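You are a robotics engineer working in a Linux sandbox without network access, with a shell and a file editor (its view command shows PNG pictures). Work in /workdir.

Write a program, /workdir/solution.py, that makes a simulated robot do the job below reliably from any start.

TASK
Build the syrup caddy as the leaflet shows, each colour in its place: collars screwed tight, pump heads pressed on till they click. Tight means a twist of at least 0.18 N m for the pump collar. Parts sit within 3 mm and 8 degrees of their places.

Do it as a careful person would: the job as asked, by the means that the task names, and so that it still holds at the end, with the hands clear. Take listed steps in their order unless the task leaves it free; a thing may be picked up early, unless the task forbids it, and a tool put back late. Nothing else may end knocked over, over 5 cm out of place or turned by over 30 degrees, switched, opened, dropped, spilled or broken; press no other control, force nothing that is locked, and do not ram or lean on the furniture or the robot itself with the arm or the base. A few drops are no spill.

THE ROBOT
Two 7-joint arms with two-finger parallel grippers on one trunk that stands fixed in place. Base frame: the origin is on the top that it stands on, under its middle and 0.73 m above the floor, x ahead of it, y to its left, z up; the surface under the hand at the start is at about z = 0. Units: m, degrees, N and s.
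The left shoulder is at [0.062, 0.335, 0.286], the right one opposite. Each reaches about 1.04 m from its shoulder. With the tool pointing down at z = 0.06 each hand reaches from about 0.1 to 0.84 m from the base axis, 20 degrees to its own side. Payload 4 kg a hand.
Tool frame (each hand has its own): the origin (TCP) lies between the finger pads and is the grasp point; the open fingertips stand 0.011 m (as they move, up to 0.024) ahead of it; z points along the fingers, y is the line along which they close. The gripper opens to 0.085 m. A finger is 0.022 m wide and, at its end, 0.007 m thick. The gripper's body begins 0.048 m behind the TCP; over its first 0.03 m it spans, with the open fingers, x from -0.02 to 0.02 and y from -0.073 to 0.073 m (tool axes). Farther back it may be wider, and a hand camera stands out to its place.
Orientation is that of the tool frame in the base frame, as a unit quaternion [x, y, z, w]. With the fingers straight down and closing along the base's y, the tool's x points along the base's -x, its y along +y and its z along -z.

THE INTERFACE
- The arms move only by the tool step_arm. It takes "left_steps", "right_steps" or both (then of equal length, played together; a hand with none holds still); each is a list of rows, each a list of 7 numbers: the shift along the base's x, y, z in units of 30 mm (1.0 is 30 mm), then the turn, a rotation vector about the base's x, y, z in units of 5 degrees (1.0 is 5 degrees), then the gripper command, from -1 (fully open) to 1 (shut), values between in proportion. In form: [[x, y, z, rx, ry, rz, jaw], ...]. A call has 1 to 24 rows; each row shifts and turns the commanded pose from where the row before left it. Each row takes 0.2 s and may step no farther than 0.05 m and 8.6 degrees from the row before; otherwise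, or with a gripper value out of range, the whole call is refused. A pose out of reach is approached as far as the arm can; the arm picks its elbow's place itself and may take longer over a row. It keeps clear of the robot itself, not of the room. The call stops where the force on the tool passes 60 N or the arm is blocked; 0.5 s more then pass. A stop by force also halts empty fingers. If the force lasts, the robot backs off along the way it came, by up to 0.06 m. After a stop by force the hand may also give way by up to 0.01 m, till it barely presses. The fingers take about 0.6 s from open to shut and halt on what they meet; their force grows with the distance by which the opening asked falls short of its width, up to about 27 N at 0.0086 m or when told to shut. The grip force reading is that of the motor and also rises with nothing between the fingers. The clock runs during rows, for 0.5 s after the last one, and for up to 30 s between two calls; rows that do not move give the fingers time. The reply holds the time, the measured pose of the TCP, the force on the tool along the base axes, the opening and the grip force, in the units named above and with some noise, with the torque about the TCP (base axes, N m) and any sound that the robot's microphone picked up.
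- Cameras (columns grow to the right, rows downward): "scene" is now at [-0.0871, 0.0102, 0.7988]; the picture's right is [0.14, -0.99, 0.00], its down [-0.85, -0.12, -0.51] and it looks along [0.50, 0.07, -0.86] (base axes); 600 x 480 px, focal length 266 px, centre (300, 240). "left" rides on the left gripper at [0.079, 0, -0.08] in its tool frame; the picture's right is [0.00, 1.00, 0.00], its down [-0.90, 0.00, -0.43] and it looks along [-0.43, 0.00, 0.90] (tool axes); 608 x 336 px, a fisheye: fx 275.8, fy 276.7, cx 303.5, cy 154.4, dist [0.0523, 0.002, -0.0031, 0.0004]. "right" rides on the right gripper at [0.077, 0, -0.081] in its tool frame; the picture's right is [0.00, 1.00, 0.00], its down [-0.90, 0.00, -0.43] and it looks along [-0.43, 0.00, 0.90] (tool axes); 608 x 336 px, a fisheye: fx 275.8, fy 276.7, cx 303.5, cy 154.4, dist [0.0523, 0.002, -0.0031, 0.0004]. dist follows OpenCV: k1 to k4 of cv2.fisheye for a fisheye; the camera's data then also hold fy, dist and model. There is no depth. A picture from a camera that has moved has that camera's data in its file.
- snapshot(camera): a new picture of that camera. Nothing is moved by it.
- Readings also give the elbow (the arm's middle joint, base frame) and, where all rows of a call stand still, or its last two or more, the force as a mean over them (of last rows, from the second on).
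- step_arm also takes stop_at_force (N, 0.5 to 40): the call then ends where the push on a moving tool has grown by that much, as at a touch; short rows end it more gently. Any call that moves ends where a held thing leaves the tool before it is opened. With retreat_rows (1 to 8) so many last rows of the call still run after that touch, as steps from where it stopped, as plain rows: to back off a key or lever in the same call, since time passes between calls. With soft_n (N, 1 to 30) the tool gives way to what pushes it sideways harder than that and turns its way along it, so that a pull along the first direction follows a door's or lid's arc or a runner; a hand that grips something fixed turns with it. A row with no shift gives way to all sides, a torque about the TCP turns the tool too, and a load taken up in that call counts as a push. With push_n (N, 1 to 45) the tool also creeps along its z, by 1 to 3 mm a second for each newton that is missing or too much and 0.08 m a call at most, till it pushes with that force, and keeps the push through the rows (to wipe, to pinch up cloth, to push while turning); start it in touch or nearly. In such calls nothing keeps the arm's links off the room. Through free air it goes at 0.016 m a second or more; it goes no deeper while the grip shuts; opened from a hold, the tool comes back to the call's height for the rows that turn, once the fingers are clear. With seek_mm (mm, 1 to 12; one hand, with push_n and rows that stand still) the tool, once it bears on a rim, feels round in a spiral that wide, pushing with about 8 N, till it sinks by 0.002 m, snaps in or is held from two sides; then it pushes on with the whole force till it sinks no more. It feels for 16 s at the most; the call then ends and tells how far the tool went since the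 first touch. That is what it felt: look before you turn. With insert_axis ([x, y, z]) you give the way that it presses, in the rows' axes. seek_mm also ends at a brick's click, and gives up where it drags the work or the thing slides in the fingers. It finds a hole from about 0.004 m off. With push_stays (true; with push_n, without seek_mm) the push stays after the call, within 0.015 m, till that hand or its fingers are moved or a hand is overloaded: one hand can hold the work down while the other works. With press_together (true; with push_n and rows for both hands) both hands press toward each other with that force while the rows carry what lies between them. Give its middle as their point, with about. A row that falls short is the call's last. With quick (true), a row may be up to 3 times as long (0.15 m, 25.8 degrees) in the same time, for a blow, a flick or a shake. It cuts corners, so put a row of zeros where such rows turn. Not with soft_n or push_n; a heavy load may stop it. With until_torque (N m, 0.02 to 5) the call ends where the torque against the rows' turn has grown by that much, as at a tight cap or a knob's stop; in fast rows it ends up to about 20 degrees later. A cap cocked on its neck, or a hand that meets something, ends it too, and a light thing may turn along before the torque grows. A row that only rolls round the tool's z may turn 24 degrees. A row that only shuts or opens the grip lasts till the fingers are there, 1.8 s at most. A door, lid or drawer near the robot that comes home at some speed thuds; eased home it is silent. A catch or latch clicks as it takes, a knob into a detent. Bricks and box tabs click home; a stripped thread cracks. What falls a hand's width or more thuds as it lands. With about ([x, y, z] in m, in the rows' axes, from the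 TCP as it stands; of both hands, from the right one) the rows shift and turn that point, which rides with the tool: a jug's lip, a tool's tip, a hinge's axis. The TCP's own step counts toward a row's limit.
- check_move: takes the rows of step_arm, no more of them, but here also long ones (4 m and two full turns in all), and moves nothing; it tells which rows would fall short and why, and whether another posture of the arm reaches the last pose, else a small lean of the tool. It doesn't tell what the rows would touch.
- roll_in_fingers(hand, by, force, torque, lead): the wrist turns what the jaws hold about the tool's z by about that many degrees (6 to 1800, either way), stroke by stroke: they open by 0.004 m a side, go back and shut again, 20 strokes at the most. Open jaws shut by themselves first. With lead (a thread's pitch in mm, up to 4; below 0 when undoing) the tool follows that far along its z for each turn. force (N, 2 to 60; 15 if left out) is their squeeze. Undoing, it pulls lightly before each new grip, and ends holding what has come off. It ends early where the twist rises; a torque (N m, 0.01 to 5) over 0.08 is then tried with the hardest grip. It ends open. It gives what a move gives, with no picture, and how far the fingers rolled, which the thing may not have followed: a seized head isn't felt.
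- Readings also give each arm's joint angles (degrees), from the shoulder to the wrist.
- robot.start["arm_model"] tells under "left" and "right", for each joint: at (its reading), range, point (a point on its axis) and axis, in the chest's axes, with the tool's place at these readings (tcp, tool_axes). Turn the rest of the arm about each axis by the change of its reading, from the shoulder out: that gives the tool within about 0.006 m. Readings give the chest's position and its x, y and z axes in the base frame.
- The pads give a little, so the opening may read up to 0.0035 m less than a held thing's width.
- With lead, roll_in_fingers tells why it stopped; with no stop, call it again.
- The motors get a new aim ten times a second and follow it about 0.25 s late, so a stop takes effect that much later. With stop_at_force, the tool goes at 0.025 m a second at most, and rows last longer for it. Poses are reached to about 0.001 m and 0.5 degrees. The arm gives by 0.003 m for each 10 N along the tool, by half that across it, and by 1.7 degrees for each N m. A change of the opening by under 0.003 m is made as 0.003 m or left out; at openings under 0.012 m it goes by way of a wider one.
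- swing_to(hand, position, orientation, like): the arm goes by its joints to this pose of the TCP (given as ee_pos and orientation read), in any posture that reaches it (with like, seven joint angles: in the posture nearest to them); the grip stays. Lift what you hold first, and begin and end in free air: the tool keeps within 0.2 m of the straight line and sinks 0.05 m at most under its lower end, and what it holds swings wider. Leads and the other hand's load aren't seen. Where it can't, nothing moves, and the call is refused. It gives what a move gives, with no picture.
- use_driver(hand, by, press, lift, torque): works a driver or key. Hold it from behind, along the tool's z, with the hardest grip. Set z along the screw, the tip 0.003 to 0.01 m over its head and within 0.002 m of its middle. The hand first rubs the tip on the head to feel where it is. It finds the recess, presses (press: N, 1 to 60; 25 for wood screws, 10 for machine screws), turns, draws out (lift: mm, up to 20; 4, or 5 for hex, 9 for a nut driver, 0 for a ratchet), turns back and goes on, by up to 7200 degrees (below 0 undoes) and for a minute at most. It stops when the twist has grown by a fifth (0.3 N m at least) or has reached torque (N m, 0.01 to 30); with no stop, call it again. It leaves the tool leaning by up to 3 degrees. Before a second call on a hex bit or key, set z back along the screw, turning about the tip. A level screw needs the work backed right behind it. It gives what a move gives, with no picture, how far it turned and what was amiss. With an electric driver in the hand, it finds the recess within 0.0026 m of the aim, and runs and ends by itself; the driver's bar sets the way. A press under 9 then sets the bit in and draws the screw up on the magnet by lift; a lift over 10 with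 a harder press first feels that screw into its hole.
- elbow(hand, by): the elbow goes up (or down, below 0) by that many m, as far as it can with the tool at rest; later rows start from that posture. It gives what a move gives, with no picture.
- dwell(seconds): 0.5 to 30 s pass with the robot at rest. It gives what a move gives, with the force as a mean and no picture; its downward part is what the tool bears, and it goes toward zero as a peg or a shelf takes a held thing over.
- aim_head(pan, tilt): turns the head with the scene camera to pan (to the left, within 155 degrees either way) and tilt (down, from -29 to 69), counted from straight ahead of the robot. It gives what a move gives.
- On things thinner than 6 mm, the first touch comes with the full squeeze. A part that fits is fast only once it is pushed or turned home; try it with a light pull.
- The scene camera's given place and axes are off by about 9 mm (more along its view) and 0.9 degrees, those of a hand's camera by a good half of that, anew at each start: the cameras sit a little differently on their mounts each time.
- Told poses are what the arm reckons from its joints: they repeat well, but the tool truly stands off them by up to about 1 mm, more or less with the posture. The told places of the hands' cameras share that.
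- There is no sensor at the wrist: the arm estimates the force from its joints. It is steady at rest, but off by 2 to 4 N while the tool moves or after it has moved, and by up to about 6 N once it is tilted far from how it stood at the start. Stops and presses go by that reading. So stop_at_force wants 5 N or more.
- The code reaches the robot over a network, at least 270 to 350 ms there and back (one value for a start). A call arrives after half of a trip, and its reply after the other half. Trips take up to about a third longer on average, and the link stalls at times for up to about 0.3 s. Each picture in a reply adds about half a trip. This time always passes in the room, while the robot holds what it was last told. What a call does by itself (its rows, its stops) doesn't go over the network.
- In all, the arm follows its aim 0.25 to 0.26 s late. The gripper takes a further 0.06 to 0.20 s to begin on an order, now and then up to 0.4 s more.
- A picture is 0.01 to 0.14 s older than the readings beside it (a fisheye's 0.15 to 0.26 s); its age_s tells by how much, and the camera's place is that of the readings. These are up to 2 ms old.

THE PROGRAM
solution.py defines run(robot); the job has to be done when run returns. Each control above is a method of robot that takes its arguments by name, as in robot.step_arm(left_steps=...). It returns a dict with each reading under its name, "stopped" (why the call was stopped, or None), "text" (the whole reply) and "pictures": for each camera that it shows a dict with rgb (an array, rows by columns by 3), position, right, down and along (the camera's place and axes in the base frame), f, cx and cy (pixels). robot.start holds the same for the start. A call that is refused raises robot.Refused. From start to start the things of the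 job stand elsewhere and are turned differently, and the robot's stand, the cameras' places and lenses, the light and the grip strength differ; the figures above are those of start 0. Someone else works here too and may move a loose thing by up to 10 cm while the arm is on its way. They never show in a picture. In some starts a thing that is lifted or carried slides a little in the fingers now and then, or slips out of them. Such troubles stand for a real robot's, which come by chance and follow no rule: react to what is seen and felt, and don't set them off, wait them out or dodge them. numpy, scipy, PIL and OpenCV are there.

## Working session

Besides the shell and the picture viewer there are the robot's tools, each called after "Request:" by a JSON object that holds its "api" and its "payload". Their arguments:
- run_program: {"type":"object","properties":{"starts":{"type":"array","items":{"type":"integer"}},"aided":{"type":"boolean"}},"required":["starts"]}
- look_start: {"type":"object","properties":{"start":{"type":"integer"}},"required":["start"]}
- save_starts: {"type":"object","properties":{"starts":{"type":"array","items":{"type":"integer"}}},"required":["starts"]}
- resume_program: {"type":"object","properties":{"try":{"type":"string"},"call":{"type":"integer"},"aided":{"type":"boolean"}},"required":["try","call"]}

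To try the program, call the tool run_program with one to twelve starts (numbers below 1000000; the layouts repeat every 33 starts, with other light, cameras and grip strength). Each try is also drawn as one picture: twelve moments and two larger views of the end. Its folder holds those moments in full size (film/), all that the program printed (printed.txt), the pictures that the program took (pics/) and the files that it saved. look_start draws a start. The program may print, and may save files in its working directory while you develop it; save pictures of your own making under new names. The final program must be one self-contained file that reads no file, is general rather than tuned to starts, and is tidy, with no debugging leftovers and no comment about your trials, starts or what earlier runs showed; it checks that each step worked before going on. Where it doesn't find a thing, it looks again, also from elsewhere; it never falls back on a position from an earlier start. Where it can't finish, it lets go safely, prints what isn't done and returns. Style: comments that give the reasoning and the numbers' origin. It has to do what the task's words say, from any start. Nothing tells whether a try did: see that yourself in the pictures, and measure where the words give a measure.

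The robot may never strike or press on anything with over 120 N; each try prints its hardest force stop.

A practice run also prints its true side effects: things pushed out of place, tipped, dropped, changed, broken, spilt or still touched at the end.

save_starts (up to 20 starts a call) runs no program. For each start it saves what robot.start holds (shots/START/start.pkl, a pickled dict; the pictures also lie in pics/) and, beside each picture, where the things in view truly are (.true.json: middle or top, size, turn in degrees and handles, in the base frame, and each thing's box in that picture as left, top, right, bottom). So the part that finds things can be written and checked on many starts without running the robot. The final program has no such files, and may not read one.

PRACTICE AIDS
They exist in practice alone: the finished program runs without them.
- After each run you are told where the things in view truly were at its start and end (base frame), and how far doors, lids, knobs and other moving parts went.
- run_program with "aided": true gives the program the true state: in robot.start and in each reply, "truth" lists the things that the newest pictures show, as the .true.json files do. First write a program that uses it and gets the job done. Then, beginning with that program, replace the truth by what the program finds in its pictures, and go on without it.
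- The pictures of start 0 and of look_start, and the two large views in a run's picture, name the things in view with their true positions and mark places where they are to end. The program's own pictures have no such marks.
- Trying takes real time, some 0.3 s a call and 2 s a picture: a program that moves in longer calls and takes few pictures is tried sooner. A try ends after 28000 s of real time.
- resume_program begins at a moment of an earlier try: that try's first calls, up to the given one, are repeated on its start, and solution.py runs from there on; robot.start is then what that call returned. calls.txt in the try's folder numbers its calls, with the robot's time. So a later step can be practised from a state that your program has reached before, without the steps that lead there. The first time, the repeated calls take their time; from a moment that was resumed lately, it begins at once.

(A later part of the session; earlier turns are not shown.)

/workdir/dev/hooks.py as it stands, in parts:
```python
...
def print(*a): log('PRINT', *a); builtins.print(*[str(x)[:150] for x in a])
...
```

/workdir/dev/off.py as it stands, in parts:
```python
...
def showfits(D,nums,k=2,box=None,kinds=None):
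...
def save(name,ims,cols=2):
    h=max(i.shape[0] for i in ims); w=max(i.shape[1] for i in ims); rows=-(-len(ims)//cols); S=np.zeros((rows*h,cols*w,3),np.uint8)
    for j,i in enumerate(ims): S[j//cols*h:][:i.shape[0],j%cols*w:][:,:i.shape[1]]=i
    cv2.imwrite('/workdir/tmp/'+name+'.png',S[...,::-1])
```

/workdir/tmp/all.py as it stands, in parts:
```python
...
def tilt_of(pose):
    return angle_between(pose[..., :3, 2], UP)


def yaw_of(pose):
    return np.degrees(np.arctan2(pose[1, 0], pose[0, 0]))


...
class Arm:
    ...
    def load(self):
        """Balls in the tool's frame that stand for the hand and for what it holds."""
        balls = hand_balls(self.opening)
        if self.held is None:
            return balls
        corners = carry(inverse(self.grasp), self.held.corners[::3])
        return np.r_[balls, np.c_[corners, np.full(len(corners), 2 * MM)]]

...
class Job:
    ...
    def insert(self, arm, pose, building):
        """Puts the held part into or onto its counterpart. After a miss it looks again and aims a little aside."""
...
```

```bash
cd /workdir; cat src/p2*.py dev/hooks.py dev/mk.sh dev/L dev/sub.py dev/off.py
```

```text
# ---------------------------------------------------------------------------------------- pictures

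class View:
    """One picture of a hand's fisheye camera."""

    def __init__(self, number, picture, camera, tool, opening):
        self.number, self.camera, self.tool, self.opening = number, camera, tool, opening
        self.rgb = picture['rgb']
        self.focal = np.array([picture['f'], picture['fy']], np.float32)
        self.middle = np.array([picture['cx'], picture['cy']], np.float32)
        self.series = np.r_[picture['dist'][::-1], 1.0].astype(np.float32)
        self.told = shift(*picture['position'])
        self.told[:3, :3] = Rotation.from_matrix(np.c_[picture['right'], picture['down'], picture['along']]).as_matrix()
        self._clear, self._masks = None, {}

    @property
    def pose(self):
        return self.told @ self.camera.mount

    @property
    def eye(self):
        return self.pose[:3, 3]

    def project(self, points):
        pose = self.pose.astype(np.float32)
        x, y, z = pose[:3, :3].T @ (points.reshape(-1, 3).T.astype(np.float32) - pose[:3, 3:])
        aside = np.sqrt(x * x + y * y) + 1e-12
        angle = np.minimum(np.arctan2(aside, z), 1.6)
        scale = angle * np.polyval(self.series, angle * angle) / aside
        return (self.middle + self.focal * np.stack([x * scale, y * scale], -1)).reshape(*points.shape[:-1], 2)

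    def rays(self, pixels):
        """Unit rays in the camera's own axes."""
        flat = (pixels - self.middle) / self.focal
        angle = bent = norm(flat) + 1e-12
        for _ in range(8):
            angle = bent / np.polyval(self.series, angle ** 2)
        return np.c_[flat * (np.sin(angle) / bent)[:, None], np.cos(angle)]

    @property
    def clear(self):
        """The pixels that show the room: inside the lens's circle and not behind the own fingers."""
        if self._clear is None:
            rows, columns = self.rgb.shape[:2]
            self._clear = np.zeros((rows, columns), np.uint8)
            cv2.circle(self._clear, (columns // 2, rows // 2), 316, 1, -1)
            balls = hand_balls(self.opening)
            balls = balls[balls[:, 2] > -0.09]
            centres = carry(self.tool, balls[:, :3])
            sizes = 1.15 * self.focal[0] * (balls[:, 3] + MM) / norm(centres - self.eye)
            for pixel, size in zip(self.project(centres), sizes):
                cv2.circle(self._clear, tuple(np.rint(pixel).astype(int).tolist()), int(size + 1), 0, -1)
            self._clear[[0, 1, -2, -1]] = self._clear[:, [0, 1, -2, -1]] = 0
        return self._clear

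    def cover(self, thing):
        """Takes a held thing's pixels out of those that show the room."""
        for prism in thing.shape:
            rim = cv2.convexHull(np.rint(self.project(carry(thing.pose, prism.corners))).astype(np.int32))
            cv2.fillConvexPoly(self.clear, rim, 0)
            cv2.polylines(self.clear, [rim], True, 0, 3)

    def mask(self, colour):
        """How well each pixel matches a colour, in 255ths. Labels and highlights on the syrup colours are filled in."""
        if colour not in self._masks:
            mask = (255 * likeness(colour, self.rgb / self.camera.white)).astype(np.uint8)
            if colour in COLOURS:
                rims, _ = cv2.findContours((mask > 127).astype(np.uint8), cv2.RETR_EXTERNAL, cv2.CHAIN_APPROX_SIMPLE)
                cv2.drawContours(mask, rims, -1, 255, -1)
            self._masks[colour] = mask
        return self._masks[colour]

    def read(self, image, pixels):
        """The nearest pixels of an image of this view; those outside it read its border."""
        x, y = np.rint(pixels[..., 0]).astype(int), np.rint(pixels[..., 1]).astype(int)
        return image[y.clip(0, image.shape[0] - 1), x.clip(0, image.shape[1] - 1)]

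    def colours(self, pixels):
        """Interpolated colours at rows of pixels, scaled so that white paper is 1."""
        return cv2.remap(self.rgb, pixels.astype(np.float32), None, cv2.INTER_LINEAR) / self.camera.white


@dataclass
class Camera:
    mount: np.ndarray = field(default_factory=shift)    # its true pose in the frame of the told one
    white: np.ndarray = field(default_factory=lambda: np.full(3, 150, np.float32))


def calibrate(views):
    """Sets the camera's mount so that rays to the same spot meet, and returns those spots.

    The told mount is off by up to 10 mm. Views that differ in yaw, pitch and place pin all six figures.
    """
    sift = cv2.SIFT_create(contrastThreshold=0.012, enable_precise_upscale=True)
    found = []
    for view in views:
        keys, marks = sift.detectAndCompute(cv2.cvtColor(view.rgb, cv2.COLOR_RGB2GRAY), view.clear)
        found.append((view.rays(np.array([key.pt for key in keys])), np.sqrt(marks / marks.sum(1, keepdims=True))))
    pairs = [(i, j, found[i][0][best.queryIdx], found[j][0][best.trainIdx])
             for i, j in itertools.combinations(range(len(views)), 2)
             for best, second in cv2.BFMatcher().knnMatch(found[i][1], found[j][1], k=2)
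             if best.distance < 0.8 * second.distance]
    first, other, first_rays, other_rays = map(np.array, zip(*pairs))
    told = np.array([view.told for view in views])

    def mount(figures):
        pose = shift(*figures[:3])
        pose[:3, :3] = Rotation.from_rotvec(figures[3:]).as_matrix()
        return pose

    def meet(figures):
        """By how many pixels each pair of rays misses, where they come closest, and whether that is sound."""
        poses = told @ mount(figures)
        a = np.einsum('nij,nj->ni', poses[first, :3, :3], first_rays)
        b = np.einsum('nij,nj->ni', poses[other, :3, :3], other_rays)
        base, across = poses[other, :3, 3] - poses[first, :3, 3], cross(a, b)
        sine = norm(across)
        ranges = np.array([np.sum(cross(base, ray) * across, 1) / sine ** 2 for ray in (b, a)])
        miss = np.sum(base * across, 1) / sine / np.hypot(*ranges) * views[0].focal[0]
        sound = (ranges.min(0) > 0.1) & (ranges.max(0) < 0.8) & (sine > 0.1)
        return miss, poses[first, :3, 3] + a * ranges[0][:, None], sound

    figures = np.zeros(6)
    for gate in (12, 4, 1.5):
        miss, spots, sound = meet(figures)
        good = sound & (np.abs(miss) < gate)
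        figures = least_squares(lambda f: meet(f)[0][good], figures, loss='cauchy', f_scale=gate / 4, x_scale=MM).x
    if good.sum() < 300:
        raise Trouble('too few spots to calibrate the camera')
    views[0].camera.mount = mount(figures)
    for view in views:
        view._clear = None
    return spots[good]


# ---- development hooks (not part of the final program) ----
import builtins, pickle, time, traceback, sys, os
cv2.setNumThreads(1)
_log = open('log.txt', 'w'); _J = []; _truths = []; _truth = {}
def log(*a): builtins.print('%6.1f %5.0f' % (_J[0].arms[0].readings['time'] if _J else 0, time.process_time()), *a, file=_log, flush=True)
def print(*a): log('PRINT', *a); builtins.print(*[str(x)[:150] for x in a])
def P(T): return '[%.1f %.1f %.1f|t%.1f y%.1f]' % (*(T[:3, 3] * 1000), tilt_of(T), yaw_of(T))
def _f(x):
    if isinstance(x, np.ndarray): return P(x) if x.shape == (4, 4) else str(np.round(x, 4)) if x.size < 8 else '<arr>'
    if isinstance(x, Arm): return x.name
    if isinstance(x, Thing): return str(x)
    if isinstance(x, View): return 'v%d' % x.number
    if isinstance(x, Grasp): return 'G%s' % (x.style,)
    if isinstance(x, (tuple, list)): return '(' + ' '.join(_f(y) for y in x[:6]) + ')'
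    if isinstance(x, float): return '%.4g' % x
    return str(x)
def _wrap(cls, name, after=None, enter=False):
    old = getattr(cls, name)
    def new(self, *a, **k):
        if enter: log('>', name, _f(a))
        try: r = old(self, *a, **k)
        except Trouble as e: log('!', name, _f(a), e); raise
        if not enter or after: log('=', name, _f(a), '->', _f(r), after(self, r, *a) if after else '')
        return r
    setattr(cls, name, new)
_NAMES = {'bottle': 'bottle', 'pump': 'syrup pump', 'collar': 'collar', 'head': 'pump head', 'plate': 'name plate', 'caddy': 'caddy'}
def _err(t):
    c = [x for x in _truth.get('t') or [] if _NAMES[t.kind] in x['name'] and (t.kind not in ('bottle', 'plate') or t.colour in x['name'])]
    if t.pose is None: return 'none'
    if not c: return P(t.pose)
    m = carry(t.pose, np.array([.013, 0, .0115])) if t.kind == 'head' else t.centre
    x = min(c, key=lambda x: norm(m - x['centre']))
    return '%s ERR%s true t%s y%s' % (P(t.pose), ((m - x['centre']) * 1000).round(1), x['tilt'], x['yaw'])
_call = Arm.call; _n = [0]
def call(self, control, **k):
    try: return _call(self, control, **k)
    finally:
        r = self.readings; h = self.name; _n[0] += 1
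        log('  ', _n[0], control, h[0], {a: (len(b) if 'steps' in a else b) for a, b in k.items() if a not in ('hand', 'position', 'orientation', 'like')}, P(self.tool), 'F', r[h + '_contact_force'], 'w', r[h + '_grip_width'],
            'q', np.round(r[h + '_joint angles']).astype(int).tolist(), r.get('stopped') or '', *[(a, r.pop(a)) for a in ('heard', 'fingers rolled', 'strokes') if a in r])
Arm.call = call
class _Spy:
    def __init__(s, r): s._r = r
    def __getattr__(s, a): return getattr(s._r, a)
    def snapshot(s, **k):
        r = s._r.snapshot(**k); _n[0] += 1; t = r.get('truth'); _truth['t'] = t['things'] if isinstance(t, dict) else t; _truths.append(_truth['t']); return r
_fit = fit
def fit(thing, pose, views, *a, **k):
    r = _fit(thing, pose, views, *a, **k)
    if len(views) == 1 and not _quiet: _note('fit', thing, views[0], pose, r, a[1:])
    return r
def _note(w, thing, v, pose, r, a): log('    ' + w, thing, _f(v), P(pose), '->', P(r[0]), 'share %.2f' % r[1]); _fits.append((v.number, thing.kind, thing.colour, pose, r[0], r[1], a))
_search = search; _quiet = []
def search(thing, pose, view, *a):
    _quiet.append(1); r = _search(thing, pose, view, *a); _quiet.pop()
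    if len(a) < 4: _note('search', thing, view, pose, r, a[1:])
    return r
_fits = []
_wrap(Job, 'recognise', lambda s, r, t: _err(t)); _wrap(Job, 'confirm', lambda s, r, t, v: _err(t))
_wrap(Job, 'measure_held', lambda s, r, a: _err(a.held) + ' inhand ' + P(inverse(a.grasp))); _wrap(Job, 'measure_seat', lambda s, r, p, v: 'caddy ' + _err(s.world.caddy))
_wrap(Job, 'lower'); _wrap(Planner, 'to_pick'); _wrap(Planner, 'to_go_on'); _wrap(Job, 'sits_right')
for _m in ('find', 'look_at', 'survey', 'build_in', 'set_down', 'hand_over', 'tighten', 'insert'): _wrap(Job, _m, enter=True)
_init = Job.__init__
def init(self, robot): _init(self, robot); _J.append(self)
Job.__init__ = init
def dump():
    w = _J[0].world
    V = [dict(rgb=v.rgb, tool=v.tool, opening=v.opening, focal=v.focal, middle=v.middle, series=v.series, told=v.told, mount=v.camera.mount, white=v.camera.white) for v in w.views]
    pickle.dump(dict(views=V, fits=_fits, truths=_truths, things=[(t.kind, t.colour, t.pose) for t in w.things], walls=w.walls, floor=w.floor), open('dump.pkl', 'wb'))
_run = run
def run(robot):
    try: _run(_Spy(robot))
    except Exception: log(traceback.format_exc()); builtins.print('CRASH', traceback.format_exc()[-300:])
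    finally: log('end'); dump()
cd /workdir; cat src/p*.py dev/hooks.py $1 > solution.py; python3 -m py_compile solution.py && rm -rf __pycache__; wc -l solution.py
#!/bin/sh
# L run from to [grep -v pattern]
awk -v a=$2 -v b=$3 '$1>=a && $1<=b' /workdir/runs/$1/log.txt | grep -Ev "${4:-ZZZ}" | sed -E "s/\{'(left|right)_steps': /{/; s/'stop_at_force'/sf/; s/ q \[[^]]*\]//; s/stopped in row ([0-9]+) \((left|right) hand\): the force on the tool changed by as much as asked.*/TOUCH\1/; s/^ *([0-9]+)\.[0-9] +[0-9]+ +/\1 /; s/step_arm/st/; s/swing_to/sw/; s/ \{\}//" | cut -c1-${W:-200}
def sub(f,*pairs):
    s=open('/workdir/src/'+f).read()
    for a,b in zip(pairs[::2],pairs[1::2]):
        assert a in s,(f,a); s=s.replace(a,b)
    open('/workdir/src/'+f,'w').write(s)
def between(f,a,b,new):
    s=open('/workdir/src/'+f).read(); i=s.index(a); j=s.index(b,i+1) if b else len(s)
    open('/workdir/src/'+f,'w').write(s[:i]+new+s[j:])
"""offline harness"""
import sys,glob,pickle,time,os
src=''.join(open(f).read() for f in sorted(glob.glob('/workdir/src/p*.py')))
import linecache; open('/workdir/tmp/all.py','w').write(src)
sys.path.insert(0,'/workdir/tmp'); sys.path.insert(0,'/workdir/dev')
sys.dont_write_bytecode=True
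from all import *
import all as M
from viz import sheet
ALLT=pickle.load(open('/workdir/tmp/allt.pkl','rb'))
RUNS={int(d.split('start')[1]):d for d in sorted(glob.glob('/workdir/runs/00[89]_start*')+glob.glob('/workdir/runs/01[01]_start*')) if os.path.exists(d+'/shots.pkl')}
def qpose(p,q):
    T=shift(*p); T[:3,:3]=Rotation.from_quat(q).as_matrix(); return T
def views_of(n,cache=True):
    S=pickle.load(open(RUNS[n]+'/shots.pkl','rb')); cams={h:Camera() for h in('left','right')}
    V=[View(i,s,cams[s['cam']],qpose(s['read'][s['cam']+'_ee_pos'],s['read'][s['cam']+'_orientation']),s['read'][s['cam']+'_grip_width']) for i,s in enumerate(S)]
    f=f'/workdir/tmp/c{n}.pkl'
    if cache and os.path.exists(f): C=pickle.load(open(f,'rb'))
    else:
        C={}
        for h in cams: sp=calibrate([v for v in V if v.camera is cams[h]]); C[h]=(cams[h].mount,sp)
        pickle.dump(C,open(f,'wb'))
    for h in cams: cams[h].mount=C[h][0]
    return V,np.concatenate([C[h][1] for h in cams])
def bright(im,g=.7): return (255*(im/255.)**g).astype(np.uint8)
def draw(v,things,im=None,k=1,W=None,col=(0,255,255)):
    if im is None: im=cv2.resize(bright(v.rgb),None,fx=k,fy=k,interpolation=cv2.INTER_CUBIC)
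    for t in things:
        if (t.centre-v.eye)@v.pose[:3,2]<0.03: continue
        p,_,_=outline(t,t.pose,v.eye,0.008)
        if W is not None: p=p[~W.screens(t).hide(p,v.eye)]
        for x,y in (v.project(p)+.5)*k-.5: cv2.circle(im,(int(round(x)),int(round(y))),0,col,-1)
    return im
def crop(v,t,W=None,k=3,r=45,things=None):
    im=draw(v,things or [t],k=k,W=W); x,y=np.rint(v.project(t.centre)*k).astype(int); R=r*k
    im=cv2.copyMakeBorder(im,R,R,R,R,0); x=np.clip(x,0,608*k); y=np.clip(y,0,336*k); return np.ascontiguousarray(im[y:y+2*R,x:x+2*R])
NAMES={'bottle':'bottle','pump':'syrup pump','collar':'collar','head':'pump head','plate':'name plate','caddy':'caddy'}
def tcentre(t): return carry(t.pose,np.array([.013,0,.0115])) if t.kind=='head' else t.centre
def err(t,L):
    c=[x for x in L if NAMES[t.kind] in x['name'] and (t.kind not in('bottle','plate') or t.colour in x['name'])]
    x=min(c,key=lambda x:norm(tcentre(t)-x['centre'])); e=(tcentre(t)-x['centre'])*1000
    dy=0
    if x['tilt']<3 and t.kind in('bottle','head','plate','caddy'):
        per={'bottle':90,'plate':180}.get(t.kind,360); dy=(yaw_of(t.pose)-x['yaw']+(90 if t.kind=='head' else 0)+per/2)%per-per/2
    return e,dy,tilt_of(t.pose),x['tilt']
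def load(run):
    D=pickle.load(open(f'/workdir/runs/{run}/dump.pkl','rb')); V=[]; cams={}
    for i,d in enumerate(D['views']):
        v=View.__new__(View); v.number=i; v.tool=d['tool']; v.opening=d['opening']; v.rgb=d['rgb']; v.focal=d['focal']; v.middle=d['middle']; v.series=d['series']; v.told=d['told']
        v.camera=cams.setdefault(d['mount'].tobytes(),Camera(d['mount'],d['white'])); v._clear=None; v._masks={}; V.append(v)
    D['V']=V; return D
def showfits(D,nums,k=2,box=None,kinds=None):
    ims=[]
    for n in nums:
        v=D['V'][n]; im=cv2.resize(bright(v.rgb),None,fx=k,fy=k,interpolation=cv2.INTER_CUBIC); best={}
        for f in D['fits']:
            if f[0]==n and (kinds is None or f[1] in kinds) and f[5]>=best.get(f[1:3],(0,)*6)[5]: best[f[1:3]]=f
        for f in best.values(): draw(v,[Thing(f[1],f[2],f[4])],im,k,col=(255,0,255) if f[1]=='caddy' else (0,255,255))
        if box: im=im[box[1]*k:box[3]*k,box[0]*k:box[2]*k]
        im=np.ascontiguousarray(im); cv2.putText(im,str(n),(4,16),0,.6,(255,255,0),2); ims.append(im)
    return ims
def save(name,ims,cols=2):
    h=max(i.shape[0] for i in ims); w=max(i.shape[1] for i in ims); rows=-(-len(ims)//cols); S=np.zeros((rows*h,cols*w,3),np.uint8)
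    for j,i in enumerate(ims): S[j//cols*h:][:i.shape[0],j%cols*w:][:,:i.shape[1]]=i
    cv2.imwrite('/workdir/tmp/'+name+'.png',S[...,::-1])
```

```bash
cd /workdir; W=170 dev/L 011_start0 760 1150 '^[0-9]+ +[0-9]+ (sw|st) ' | head -70; ls runs/011_start0; tail -3 runs/011_start0/log.txt | cut -c1-200
```

```text
760 298 sw r [320.1 -95.3 205.2|t149.9 y40.1] F [1.3, 0.8, 0.5] w 0.0684 
763 300 sw r [242.1 -67.0 205.5|t149.9 y100.0] F [3.6, 0.8, -0.1] w 0.0684 
763 fit white pump v87 [613.1 -357.0 3.4|t83.7 y-60.0] -> [613.1 -357.0 3.4|t83.7 y-60.0] share 0.00
763 fit white pump v87 [512.2 -341.7 3.4|t83.7 y-132.0] -> [514.4 -340.9 3.4|t83.7 y-131.5] share 0.05
763 fit white pump v87 [512.2 -212.1 3.4|t83.7 y132.0] -> [512.2 -212.1 3.4|t83.7 y132.0] share 0.00
763 = recognise (white pump) -> 0.4922 [255.9 -151.2 8.9|t1.0 y2.6] ERR[ 1.1 -1.1 -0.1] true t0 y-88.0
763 = to_pick (white pump) -> (left G(0, 0, 0) build [352.6 60.5 22.6|t0.1 y81.2]) 
769 302 st l {1} [330.0 309.9 400.1|t179.7 y-0.2] F [1.1, -1.4, 0.0] w 0.0255 
773 303 sw r [330.2 -310.6 400.3|t179.8 y-0.2] F [1.8, 1.9, 1.6] w 0.0684 
777 304 sw l [256.6 -148.5 210.3|t179.2 y-87.2] F [1.1, -0.7, 0.1] w 0.0255 
778 305 st l {4, sf: 12} [256.5 -147.6 188.6|t178.9 y-87.3] F [1.1, 1.8, 2.3] w 0.0255 
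778 fit white pump v88 [255.9 -151.2 8.9|t1.0 y2.6] -> [254.8 -152.2 8.9|t0.9 y2.8] share 0.23
778 = confirm (white pump v88) -> False [255.9 -151.2 8.9|t1.0 y2.6] ERR[ 1.1 -1.1 -0.1] true t0 y-88.0
778 > find (white pump)
778 > look_at ([ 0.2561 -0.1501  0.04  ])
780 307 st l {1} [256.5 -147.8 210.7|t178.9 y-87.3] F [0.8, -2.0, -2.4] w 0.0255 
784 308 sw l [329.8 310.2 400.4|t179.8 y0.0] F [0.5, -2.1, 1.7] w 0.0255 
786 309 sw r [334.5 -177.8 205.0|t149.9 y-20.0] F [1.2, -0.7, 1.5] w 0.0684 
794 311 sw r [229.5 -140.5 204.6|t164.8 y159.8] F [1.4, 0.3, 1.0] w 0.0684 
797 313 sw r [253.5 -166.3 203.0|t179.8 y79.9] F [0.9, 1.0, 0.4] w 0.0684 
797 fit grey pump v89 [30.0 60.0 0.0|t0.0 y0.0] -> [29.7 59.6 0.0|t0.0 y-0.0] share 0.02
797 fit grey pump v90 [495.0 210.0 0.0|t0.0 y0.0] -> [496.5 209.3 0.0|t0.0 y0.1] share 0.32
797 fit white pump v89 [18.4 114.8 3.4|t83.7 y132.0] -> [19.1 115.5 3.4|t83.7 y130.0] share 0.03
797 fit white pump v89 [154.3 -4.1 3.4|t83.7 y-36.0] -> [154.4 -4.0 3.4|t83.7 y-35.7] share 0.01
797 fit white pump v89 [133.1 123.2 3.4|t83.7 y60.0] -> [132.9 123.2 3.4|t83.7 y60.2] share 0.01
797 fit white pump v89 [19.1 115.5 3.4|t83.7 y130.0] -> [20.2 116.7 1.3|t81.4 y130.4] share 0.05
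797 fit white pump v89 [18.4 114.8 3.4|t83.7 y132.0] -> [21.1 116.7 -0.8|t79.6 y131.1] share 0.05
797 = recognise (white pump) -> 0.4772 [256.6 -149.4 8.7|t0.1 y4.1] ERR[ 1.5 -0.3 -0.3] true t0 y-88.0
797 = to_pick (white pump) -> (left G(0, 0, 0) build [352.6 60.5 22.6|t0.1 y6.2]) 
804 315 st l {1} [330.1 309.8 400.3|t179.9 y-0.1] F [0.5, -2.0, 1.8] w 0.0255 
807 316 sw r [329.7 -310.2 399.8|t179.7 y0.1] F [1.6, 0.9, 1.1] w 0.0684 
811 317 sw l [255.5 -149.8 209.8|t179.9 y-11.0] F [1.2, 0.9, 1.3] w 0.0255 
812 318 st l {4, sf: 12} [257.2 -148.2 188.4|t180.0 y-11.0] F [1.4, -1.2, 2.7] w 0.0255 
812 fit white pump v92 [256.6 -149.4 8.7|t0.1 y4.1] -> [256.4 -149.7 8.7|t0.1 y4.1] share 0.18
812 = confirm (white pump v92) -> False [256.6 -149.4 8.7|t0.1 y4.1] ERR[ 1.5 -0.3 -0.3] true t0 y-88.0
812 > find (white pump)
812 > look_at ([ 0.2565 -0.1493  0.04  ])
814 320 st l {1} [257.1 -148.6 211.0|t179.8 y-11.0] F [-0.5, -2.2, -1.8] w 0.0255 
818 321 sw l [329.9 310.5 400.1|t179.7 y0.1] F [-0.2, -0.9, -2.1] w 0.0255 
821 322 sw r [270.7 -231.1 205.2|t150.0 y-80.2] F [0.4, -0.2, 0.1] w 0.0684 
825 324 sw r [320.4 -95.8 204.9|t149.7 y40.0] F [1.2, -0.7, 0.2] w 0.0684 
828 326 sw r [241.4 -67.9 205.2|t150.0 y100.1] F [2.7, 1.6, 0.4] w 0.0684 
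828 fit grey pump v93 [480.0 115.0 0.0|t0.0 y0.0] -> [481.3 113.9 -0.0|t0.0 y0.1] share 0.30
828 fit white pump v95 [613.1 -357.0 3.4|t83.7 y-60.0] -> [613.1 -357.0 3.4|t83.7 y-60.0] share 0.00
828 fit white pump v95 [488.5 -304.8 3.4|t83.7 y-156.0] -> [488.6 -304.9 3.4|t83.7 y-155.8] share 0.00
828 fit white pump v95 [488.5 -242.1 3.4|t83.7 y156.0] -> [488.5 -242.1 3.4|t83.7 y156.0] share 0.00
828 fit white pump v95 [705.3 -246.7 3.4|t83.7 y-24.0] -> [705.3 -246.7 3.4|t83.7 y-24.0] share 0.00
828 fit white pump v95 [545.7 -157.8 3.4|t83.7 y144.0] -> [545.7 -157.8 3.4|t83.7 y144.0] share 0.00
828 fit white pump v95 [566.4 -178.3 3.4|t83.7 y96.0] -> [566.4 -178.3 3.4|t83.7 y96.0] share 0.00
828 fit white pump v95 [705.3 -246.7 3.4|t83.7 y-24.0] -> [705.3 -246.7 3.4|t83.7 y-24.0] share 0.00
828 fit white pump v95 [705.3 -246.7 3.4|t83.7 y-24.0] -> [705.3 -246.7 3.4|t83.7 y-24.0] share 0.00
828 = recognise (white pump) -> 0.4934 [257.2 -149.9 9.2|t0.5 y3.6] ERR[ 1.9 -0.3  0.2] true t0 y-88.0
828 = to_pick (white pump) -> (left G(0, 0, 0) build [352.6 60.5 22.6|t0.1 y36.2]) 
833 328 st l {1} [330.3 310.0 400.0|t179.7 y0.0] F [-0.2, -0.9, -1.8] w 0.0255 
837 329 sw r [330.0 -309.9 400.1|t179.9 y0.2] F [2.3, 1.0, -0.6] w 0.0684 
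841 330 sw l [256.3 -148.4 210.4|t179.7 y-41.4] F [1.5, 1.1, 0.3] w 0.0255 
843 331 st l {4, sf: 12} [256.7 -148.3 189.0|t179.2 y-41.3] F [2.1, 0.5, 1.2] w 0.0255 
843 fit white pump v96 [257.2 -149.9 9.2|t0.5 y3.6] -> [256.0 -151.6 9.2|t0.5 y3.7] share 0.25
843 = confirm (white pump v96) -> False [257.2 -149.9 9.2|t0.5 y3.6] ERR[ 1.9 -0.3  0.2] true t0 y-88.0
843 > find (white pump)
843 > look_at ([ 0.2569 -0.1493  0.04  ])
845 333 st l {1} [256.6 -148.4 210.5|t179.2 y-41.3] F [0.8, 0.0, 0.1] w 0.0255 
849 334 sw l [330.1 310.1 399.8|t179.7 y-0.2] F [2.3, -1.9, -0.8] w 0.0255 
855 335 sw r [229.0 -148.8 204.6|t164.9 y-179.9] F [1.6, 1.2, 0.6] w 0.0684 
859 337 sw r [259.8 -165.4 203.3|t179.8 y100.0] F [1.0, 0.8, 1.0] w 0.0684 
866 339 sw r [271.5 -231.6 205.5|t150.0 y-80.0] F [0.4, 1.0, -0.2] w 0.0684 
866 fit grey pump v96 [115.0 -440.0 0.0|t0.0 y0.0] -> [113.6 -439.5 0.0|t0.0 y-0.1] share 0.13
866 fit grey pump v99 [105.0 115.0 0.0|t0.0 y0.0] -> [102.2 113.7 -0.0|t0.0 y-0.1] share 0.17
866 = recognise (white pump) -> 0.4531 [256.7 -148.8 8.7|t0.1 y6.0] ERR[ 1.7  0.2 -0.3] true t0 y-88.0
866 = to_pick (white pump) -> (left G(0, 0, 0) build [352.6 60.5 22.6|t0.1 y81.2]) 
calls.txt
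dump.pkl
film
film.png
log.txt
pics
printed.txt
solution.py
1813.0   329 PRINT Stopped: the white pump couldn't be built in. Not done: white pump, white pump, black collar, black collar, black collar, lime head, mango head, ginger head, lime plate, mango plate
1827.5   329    641 swing_to l {} [329.7 310.1 400.1|t179.7 y-0.1] F [0.5, -0.3, -1.9] w 0.0255 q [7, -6, 3, 95, 0, 91, -4] 
1827.5   329 end
```

```bash
cd /workdir; python3 - <<'E'
import pickle
s=pickle.load(open('shots/0/start.pkl','rb'))
print(s.keys()); print(s['text'][:1500]); 
m=s['arm_model']['left']
for k in m: print(k,m[k])
E
```

```text
dict_keys(['stopped', 'text', 'time', 'left_ee_pos', 'left_orientation', 'left_contact_force', 'left_ft_torque', 'left_grip_width', 'left_gripper_force', 'left_joint angles', 'left_elbow', 'right_ee_pos', 'right_orientation', 'right_contact_force', 'right_ft_torque', 'right_grip_width', 'right_gripper_force', 'right_joint angles', 'right_elbow', 'chest position', 'chest axes', 'head pan, tilt', 'pictures', 'arm_model'])
time: 0.0
left_ee_pos: [0.458, 0.0409, 0.2479]
left_orientation: [0.0, 1.0, 0.0, 0.0]
left_contact_force: [0.0, 0.0, 0.0]
left_ft_torque: [0.0, 0.0, 0.0]
left_grip_width: 0.0853
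left_gripper_force: 0.2
left_joint angles: [23.6, 29.1, -19.7, 80.8, 9.9, 71.8, 135.9]
left_elbow: [0.2479, 0.2539, 0.655]
right_ee_pos: [0.4713, -0.488, 0.2831]
right_orientation: [0.0, 1.0, 0.0, 0.001]
right_contact_force: [0.0, 0.0, 0.0]
right_ft_torque: [0.0, 0.0, 0.0]
right_grip_width: 0.0853
right_gripper_force: 0.1
right_joint angles: [11.8, 23.3, 48.5, 88.7, -17.9, 76.0, -141.3]
right_elbow: [0.2291, -0.3018, 0.6701]
chest position: [0.0001, 0.0002, 0.2859]
chest axes: [[1.0, -0.0002, 0.0], [0.0002, 1.0, 0.0], [0.0, 0.0, 1.0]]
head pan, tilt: [8.0, 59.6]
at [23.6, 29.07, -19.73, 80.82, 9.92, 71.8, 135.87]
range [[-175.0, 175.0], [-126.0, 126.0], [-175.0, 175.0], [2.0, 145.0], [-175.0, 175.0], [-117.0, 117.0], [-175.0, 175.0]]
point [[0.06, 0.33, -0.1283], [0.0622, 0.3349, 0.0], [0.1584, 0.2998, 0.1839], [0.2479, 0.2542, 0.3688], [0.3859, 0.1116, 0.3048], [0.4581, 0.0414, 0.2718], [0.4579, 0.0411, 0.1043]]
axis [[0.0, 0.0, -1.0], [0.4003, 0.9164, 0.0], [0.4453, -0.1945, 0.874], [0.6472, 0.7445, -0.164], [0.6819, -0.6615, -0.3121], [0.6962, 0.7178, -0.0004], [-0.0001, -0.0005, -1.0]]
slides [False, False, False, False, False, False, False]
tcp [0.4579, 0.0411, -0.0377]
tool_axes [[-1.0, -0.0001, 0.0001], [-0.0001, 1.0, -0.0005], [-0.0001, -0.0005, -1.0]]
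```

```bash
cd /workdir; rm -f tmp/*.png; cat > tmp/a.py <<'E'
import sys; sys.path.insert(0,'/workdir/dev')
from off import *
D=load('011_start0')
save('a',showfits(D,[88,92,96,89],k=2,box=(150,20,460,260),kinds=['pump']),2)
E
OMP_NUM_THREADS=1 python3 tmp/a.py
```

```text
(no output)
```

View /workdir/tmp/a.png

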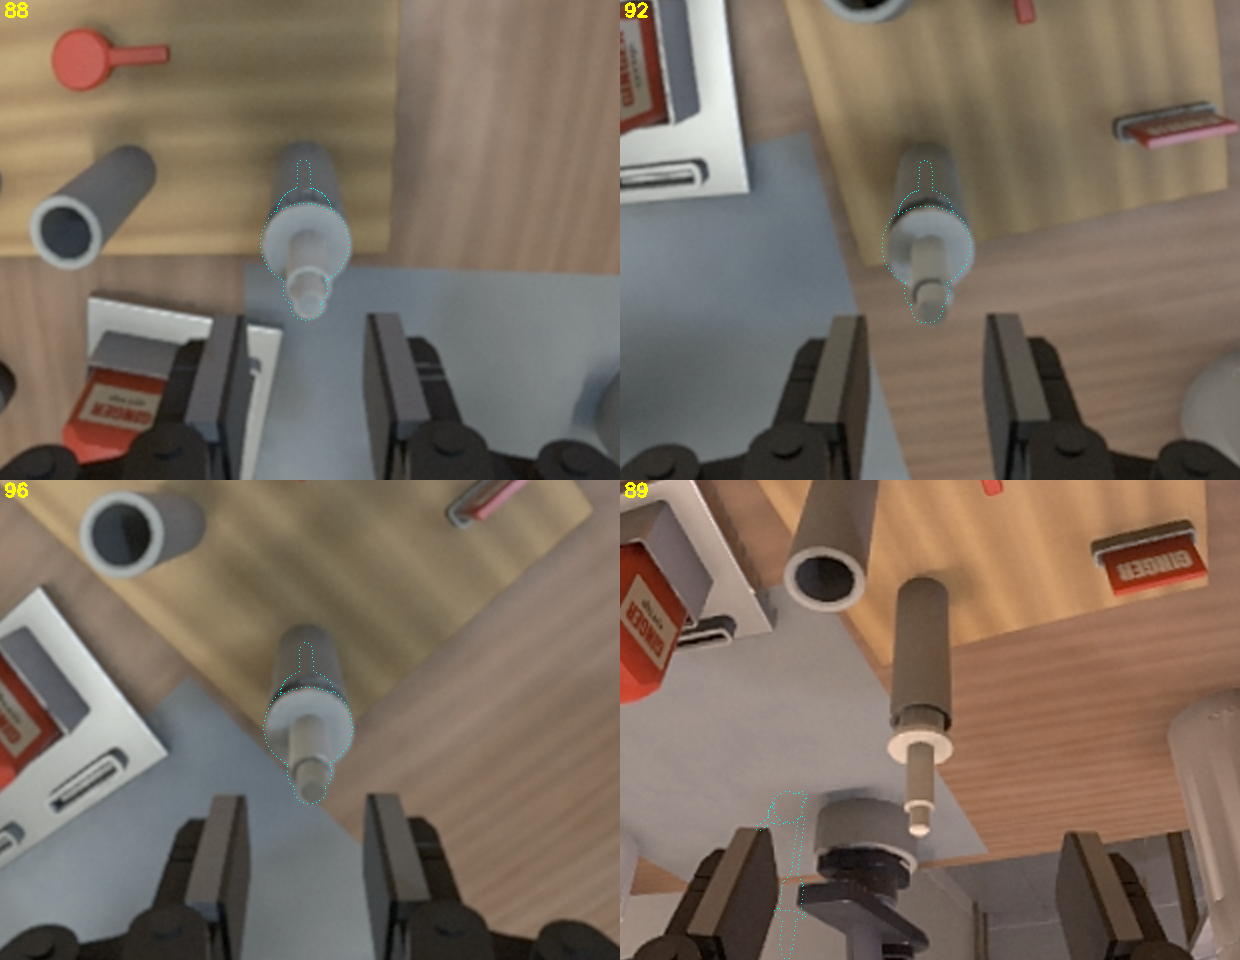

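```bash
cd /workdir; grep -nE "left the|slipped|thud" runs/011_start*/log.txt | cut -c1-230 | sed -E 's/ q \[[^]]*\]//' | head -14; echo; for s in 0 2 3 20; do echo == $s; grep "= measure_held" runs/011_start$s/log.txt | sed -E 's/^ *([0-9]+)\.[0-9] +[0-9]+ +/\1 /; s/= measure_held//; s/-> v([0-9]+) \[[^]]*\]/v\1/' | cut -c1-130 | head -9; done
```

```text
runs/011_start0/log.txt:59: 159.7    36    51 step_arm l {'left_steps': 20, 'stop_at_force': 12} [367.6 149.1 152.4|t178.9 y-8.4] F [-0.8, 1.2, -1.0] w 0.0127 stopped in row 20 (left hand): the held
runs/011_start0/log.txt:60: 159.7    36 ! insert (left [366.8 148.2 12.4|t0.2 y-8.6] True) the lime bottle slipped out of the fingers
runs/011_start0/log.txt:61: 159.7    36 ! build_in (lime bottle) the lime bottle slipped out of the fingers
runs/011_start0/log.txt:62: 159.7    36 PRINT Trying again: the lime bottle slipped out of the fingers.
runs/011_start0/log.txt:110: 277.8    47 ! insert (right [366.8 148.2 12.4|t0.2 y171.4] True) the lime bottle slipped out of the fingers
runs/011_start0/log.txt:111: 277.8    47 ! build_in (lime bottle) the lime bottle slipped out of the fingers
runs/011_start0/log.txt:112: 277.8    47 PRINT Trying again: the lime bottle slipped out of the fingers.
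runs/011_start0/log.txt:150: 361.0    50    129 swing_to r {} [409.8 -377.6 199.8|t151.6 y-152.1] F [1.9, 0.7, 1.0] w 0.0036 stopped (right hand): the held thing left the tool; the commanded pose i
runs/011_start0/log.txt:151: 361.0    50 ! look_at ([ 0.4822 -0.3558  0.0266]) the right arm was stopped: stopped (right hand): the held thing left the tool; the commanded pose is now the measured one
runs/011_start0/log.txt:152: 361.0    50 ! find (lime bottle) the right arm was stopped: stopped (right hand): the held thing left the tool; the commanded pose is now the measured one
runs/011_start0/log.txt:153: 361.0    50 PRINT Trying again: the right arm was stopped: stopped (right hand): the held thing left the tool; the commanded pose is now the measured one.
runs/011_start0/log.txt:205: 468.2    61    170 swing_to l {} [362.7 52.7 396.2|t162.2 y-155.6] F [-1.5, 1.6, -0.5] w 0.0 stopped (left hand): the held thing left the tool; the commanded pose is now
runs/011_start0/log.txt:206: 468.2    61 ! insert (left [366.8 148.2 12.4|t0.2 y-8.6] True) the lime bottle slipped out of the fingers
runs/011_start0/log.txt:207: 468.2    61 ! build_in (lime bottle) the lime bottle slipped out of the fingers

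== 0
151  (left) v19 ERR[-1.2 -1.7 -0.5] true t0 y110.0 inhand [-2.1 1.3 86.8|t178.9 y0.4]
259  (right) v36 ERR[-0.5  1.2  1.5] true t57 y81.0 inhand [37.8 -0.4 73.1|t149.5 y-0.3]
429  (right) v58 ERR[ 3.2  1.3 -0.2] true t90 y-83.0 inhand [56.5 0.3 7.4|t89.8 y104.6]
435  (right) v59 ERR[0.  2.2 3.1] true t21 y9.0 inhand [56.6 -1.6 8.1|t90.2 y81.7]
464  (left) v60 ERR[-0.2 -0.6 -0.9] true t21 y10.0 inhand [2.0 1.5 89.0|t178.7 y-90.2]
550  (right) v68 ERR[ 2.3 -1.1  2.3] true t89 y-20.0 inhand [36.7 0.9 73.2|t150.7 y-1.1]
563  (right) v69 ERR[1.3 0.2 2.5] true t2 y-9.0 inhand [35.0 -0.1 75.1|t150.5 y-0.2]
575  (right) v70 ERR[ 1.6 -0.3  2.5] true t0 y-8.0 inhand [35.2 -0.4 75.9|t150.7 y-0.1]
619  (left) v73 ERR[-2.   0.7 -3.3] true t0 y137.0 inhand [-1.8 0.6 89.7|t178.9 y-89.9]
== 2
164  (left) v22 ERR[-1.6  0.3  2.5] true t0 y-154.0 inhand [19.5 1.9 81.7|t164.8 y-91.7]
173  (left) v23 ERR[-1.4  0.8  2.4] true t1 y179.0 inhand [20.5 2.0 81.1|t164.2 y-91.8]
184  (left) v24 ERR[-2.2  1.7  0.3] true t0 y179.0 inhand [19.6 1.5 83.0|t164.0 y-89.9]
218  (left) v27 ERR[-2.8 -0.7  0.7] true t0 y-91.0 inhand [-1.3 0.4 85.9|t179.6 y-90.3]
228  (left) v28 ERR[-1.6  1.8  0.6] true t1 y179.0 inhand [-0.3 1.9 86.2|t179.7 y-89.9]
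267  (right) v31 ERR[ 0.4 -0.9  0.7] true t0 y-13.0 inhand [-0.6 0.7 87.6|t179.7 y-89.7]
278  (right) v32 ERR[ 0.3 -0.2  0.1] true t1 y-90.0 inhand [-0.3 0.3 87.8|t179.1 y-89.3]
311  (right) v35 ERR[ 1.2  0.1 -1.6] true t0 y-86.0 inhand [-2.0 -0.0 131.5|t178.9 y-115.1]
317  (right) v36 ERR[ 0.8 -0.4 -0.9] true t1 y-68.0 inhand [-1.5 -0.3 130.6|t179.0 y-113.7]
== 3
== 20
147  (left) v19 ERR[ 0.8 -0.7  1. ] true t0 y133.0 inhand [-1.3 1.5 87.9|t179.9 y-0.6]
157  (left) v20 ERR[-1.3 -0.6 -0.6] true t1 y90.0 inhand [-1.2 1.2 88.6|t179.2 y-0.1]
192  (left) v23 ERR[-2.  -0.7  1.5] true t0 y-100.0 inhand [37.1 1.3 74.8|t150.1 y-89.5]
202  (left) v24 ERR[-0.9  2.2  1.4] true t1 y-179.0 inhand [37.0 1.4 75.0|t149.5 y-89.0]
212  (left) v25 ERR[-0.7  2.1  1.2] true t1 y-178.0 inhand [38.1 1.6 74.3|t148.4 y-89.3]
249  (left) v28 ERR[-1.5  0.4 -0.7] true t0 y51.0 inhand [-1.0 0.5 85.8|t179.4 y-90.3]
260  (left) v29 ERR[-1.3  1.5  0.2] true t1 y0.0 inhand [-0.7 1.4 84.9|t179.3 y-89.8]
295  (right) v32 ERR[-1.5 -1.4  0.2] true t0 y-91.0 inhand [0.8 0.4 129.9|t179.1 y46.8]
302  (right) v33 ERR[-1.  -0.3  3.2] true t1 y-30.0 inhand [1.1 1.3 127.3|t179.1 y44.5]
```

```bash
cd /workdir; cat > tmp/a.py <<'E'
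import sys; sys.path.insert(0,'/workdir/dev')
from off import *
D=load('011_start3')
print(D['walls'])
for k,c,p in D['things']: print(k,c,(p[:3,3]*1000).round(),round(float(tilt_of(p))),round(yaw_of(p)))
E
OMP_NUM_THREADS=1 python3 tmp/a.py; python3 - <<'E'
import pickle
A=pickle.load(open('/workdir/tmp/allt.pkl','rb'))
for n in range(33):
    c=[x for x in A[n] if 'caddy' in x['name']][0]
    print(n,[round(v*1000) for v in c['centre'][:2]],c['yaw'],end=' | ')
E
```

```text
(np.float64(0.7049999999999997), np.float64(0.4950000000000011))
robot  [ 60. 335.   0.] 0 0
robot  [  60. -335.    0.] 0 0
robot  [0. 0. 0.] 4 0
leaflet  [493.  -1.   0.] 30 -90
easel  [493.  -1.   0.] 0 -90
caddy metal [354.  20.   0.] 0 -105
bottle lime [238. 435.   1.] 0 93
bottle mango [437. 416.  13.] 0 32
bottle ginger [349. 398.  10.] 0 -10
pump white [ 426. -214.    9.] 0 4
tube grey [ 426. -214.    9.] 0 4
pump white [ 340. -214.    9.] 0 -3
tube grey [ 340. -214.    9.] 0 -3
pump white [ 254. -214.   10.] 0 -1
tube grey [ 254. -214.   10.] 0 -1
head lime [ 483. -390.   -0.] 0 -14
head mango [  98. -171.    3.] 6 -22
head ginger [ 351. -272.    9.] 0 179
plate lime [ 340. -332.    9.] 0 90
stand grey [ 340. -332.    9.] 0 90
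plate mango [ 427. -331.    9.] 0 94
stand grey [ 427. -331.    9.] 0 94
plate ginger [ 254. -332.    9.] 0 85
stand grey [ 254. -332.    9.] 0 85
collar black [428. 326.   9.] 0 3
collar black [627. 268.  -0.] 0 2
collar black [286. 228.   8.] 0 1
0 [337, 64] -99.0 | 1 [380, -50] -90.0 | 2 [380, -50] -90.0 | 3 [354, 20] -105.0 | 4 [352, -49] -86.0 | 5 [369, -9] -90.0 | 6 [372, 6] -98.0 | 7 [382, 3] -94.0 | 8 [320, 59] -88.0 | 9 [370, 28] -92.0 | 10 [380, 20] -80.0 | 11 [324, 39] -92.0 | 12 [395, -12] -88.0 | 13 [373, -44] -89.0 | 14 [374, -12] -92.0 | 15 [331, -40] -87.0 | 16 [403, 2] -100.0 | 17 [401, 34] -90.0 | 18 [396, 29] -88.0 | 19 [380, 0] -90.0 | 20 [392, 40] -89.0 | 21 [370, 19] -90.0 | 22 [392, 5] -75.0 | 23 [380, 0] -90.0 | 24 [330, -50] -90.0 | 25 [378, -1] -92.0 | 26 [327, 36] -92.0 | 27 [391, 7] -116.0 | 28 [372, 58] -95.0 | 29 [393, 42] -91.0 | 30 [340, -27] -102.0 | 31 [380, 0] -90.0 | 32 [392, 7] -89.0 | 
```

```bash
cd /workdir; grep -n "> build_in" runs/011_start2/log.txt | cut -c1-80 | head -12; grep -B3 "> build_in (lime head)" runs/011_start2/log.txt | head -5 | cut -c1-150; grep -A4 "> build_in (lime head)" runs/011_start2/log.txt | head -5 | cut -c1-150; sed -n '1,3p;270,282p' runs/011_start2/calls.txt | cut -c1-150; cat > tmp/a.py <<'E'
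import sys; sys.path.insert(0,'/workdir/dev')
from off import *
D=load('011_start2')
for k,c,p in D['things']: print(k,c,(p[:3,3]*1000).round(),round(float(tilt_of(p))),round(yaw_of(p)),end=' | ')
E
OMP_NUM_THREADS=1 python3 tmp/a.py
```

```text
46: 138.1    36 > build_in (lime bottle)
93: 196.0    40 > build_in (mango bottle)
129: 239.6    44 > build_in (ginger bottle)
166: 288.9    49 > build_in (white pump)
207: 334.8    53 > build_in (white pump)
246: 378.7    56 > build_in (white pump)
285: 421.9    60 > build_in (black collar)
348: 585.4    65 > build_in (black collar)
399: 744.8    71 > build_in (black collar)
453: 903.7    77 > build_in (lime head)
524: 983.2    81 > build_in (lime head)
528: 983.2    82 > build_in (lime head)
 903.7    77     fit black collar v61 [397.9 -139.5 105.3|t0.0 y-0.0] -> [397.2 -138.2 104.9|t0.4 y-0.3] share 0.56
 903.7    77 = sits_right (black collar [397.2 -138.2 104.9|t0.4 y-0.3]) -> True 
 903.7    77 = sits_right (lime head [266.3 -464.5 0.4|t0.1 y94.3]) -> False 
 903.7    77 > build_in (lime head)
--
 903.7    77 > build_in (lime head)
 903.7    78 = to_pick (lime head) -> (right G(0, 15, 30) build [397.4 38.0 150.1|t0.2 y179.9]) 
 906.5    78    290 step_arm r {'right_steps': 1} [396.3 -140.7 185.3|t179.3 y-103.9] F [1.3, 1.6, 3.0] w 0.042 q [62, 22, 44, 110, -20, 56, -112] 
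 907.6    78    291 step_arm r {'right_steps': 1} [396.4 -140.2 209.4|t179.4 y-103.9] F [-0.1, 2.0, 3.6] w 0.042 q [63, 20, 46, 107, -17, 60, -114] 
 913.7    78    292 swing_to r {} [276.1 -478.9 210.4|t164.8 y-55.9] F [-1.0, 2.2, 1.7] w 0.042 q [-38, 12, 2, 115, -5, 68, -14] 
1 7.9 s swing_to
2 12.5 s swing_to
3 12.8 s snapshot
270 782.8 s snapshot
271 784.4 s step_arm
272 785.5 s step_arm
273 786.5 s step_arm
274 791.9 s step_arm
275 793.4 s step_arm
276 795.0 s step_arm
277 796.0 s step_arm
278 797.0 s step_arm
279 801.3 s swing_to
280 802.7 s step_arm
281 803.0 s snapshot
282 804.4 s step_arm
robot  [ 60. 335.   0.] 0 0 | robot  [  60. -335.    0.] 0 0 | robot  [0. 0. 0.] 4 0 | leaflet  [544. -54.   0.] 30 -90 | easel  [544. -54.   0.] 0 -90 | caddy metal [380. -52.  -1.] 0 -90 | bottle lime [395.  36.  12.] 1 1 | bottle mango [396. -53.  13.] 0 -1 | bottle ginger [ 396. -141.   13.] 1 0 | pump white [396.  36.  22.] 0 15 | tube grey [ 471. -251.    9.] 0 2 | pump white [396. -52.  22.] 0 30 | tube grey [ 385. -256.    9.] 0 1 | pump white [ 396. -140.   23.] 0 30 | tube grey [ 300. -262.    9.] 0 -3 | head lime [ 323. -313.  372.] 21 148 | head mango [ 560. -363.    0.] 0 81 | head ginger [ 399. -314.    8.] 5 -176 | plate lime [ 393. -375.    9.] 0 95 | stand grey [ 393. -375.    9.] 0 95 | stand grey [ 483. -366.    9.] 0 111 | plate ginger [ 306. -381.    9.] 0 92 | stand grey [ 306. -381.    9.] 0 92 | collar black [397.  36. 105.] 1 0 | collar black [395. -52. 105.] 0 -1 | collar black [ 395. -140.  105.] 0 0 | plate mango [ 479. -370.    9.] 0 94 | 
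```

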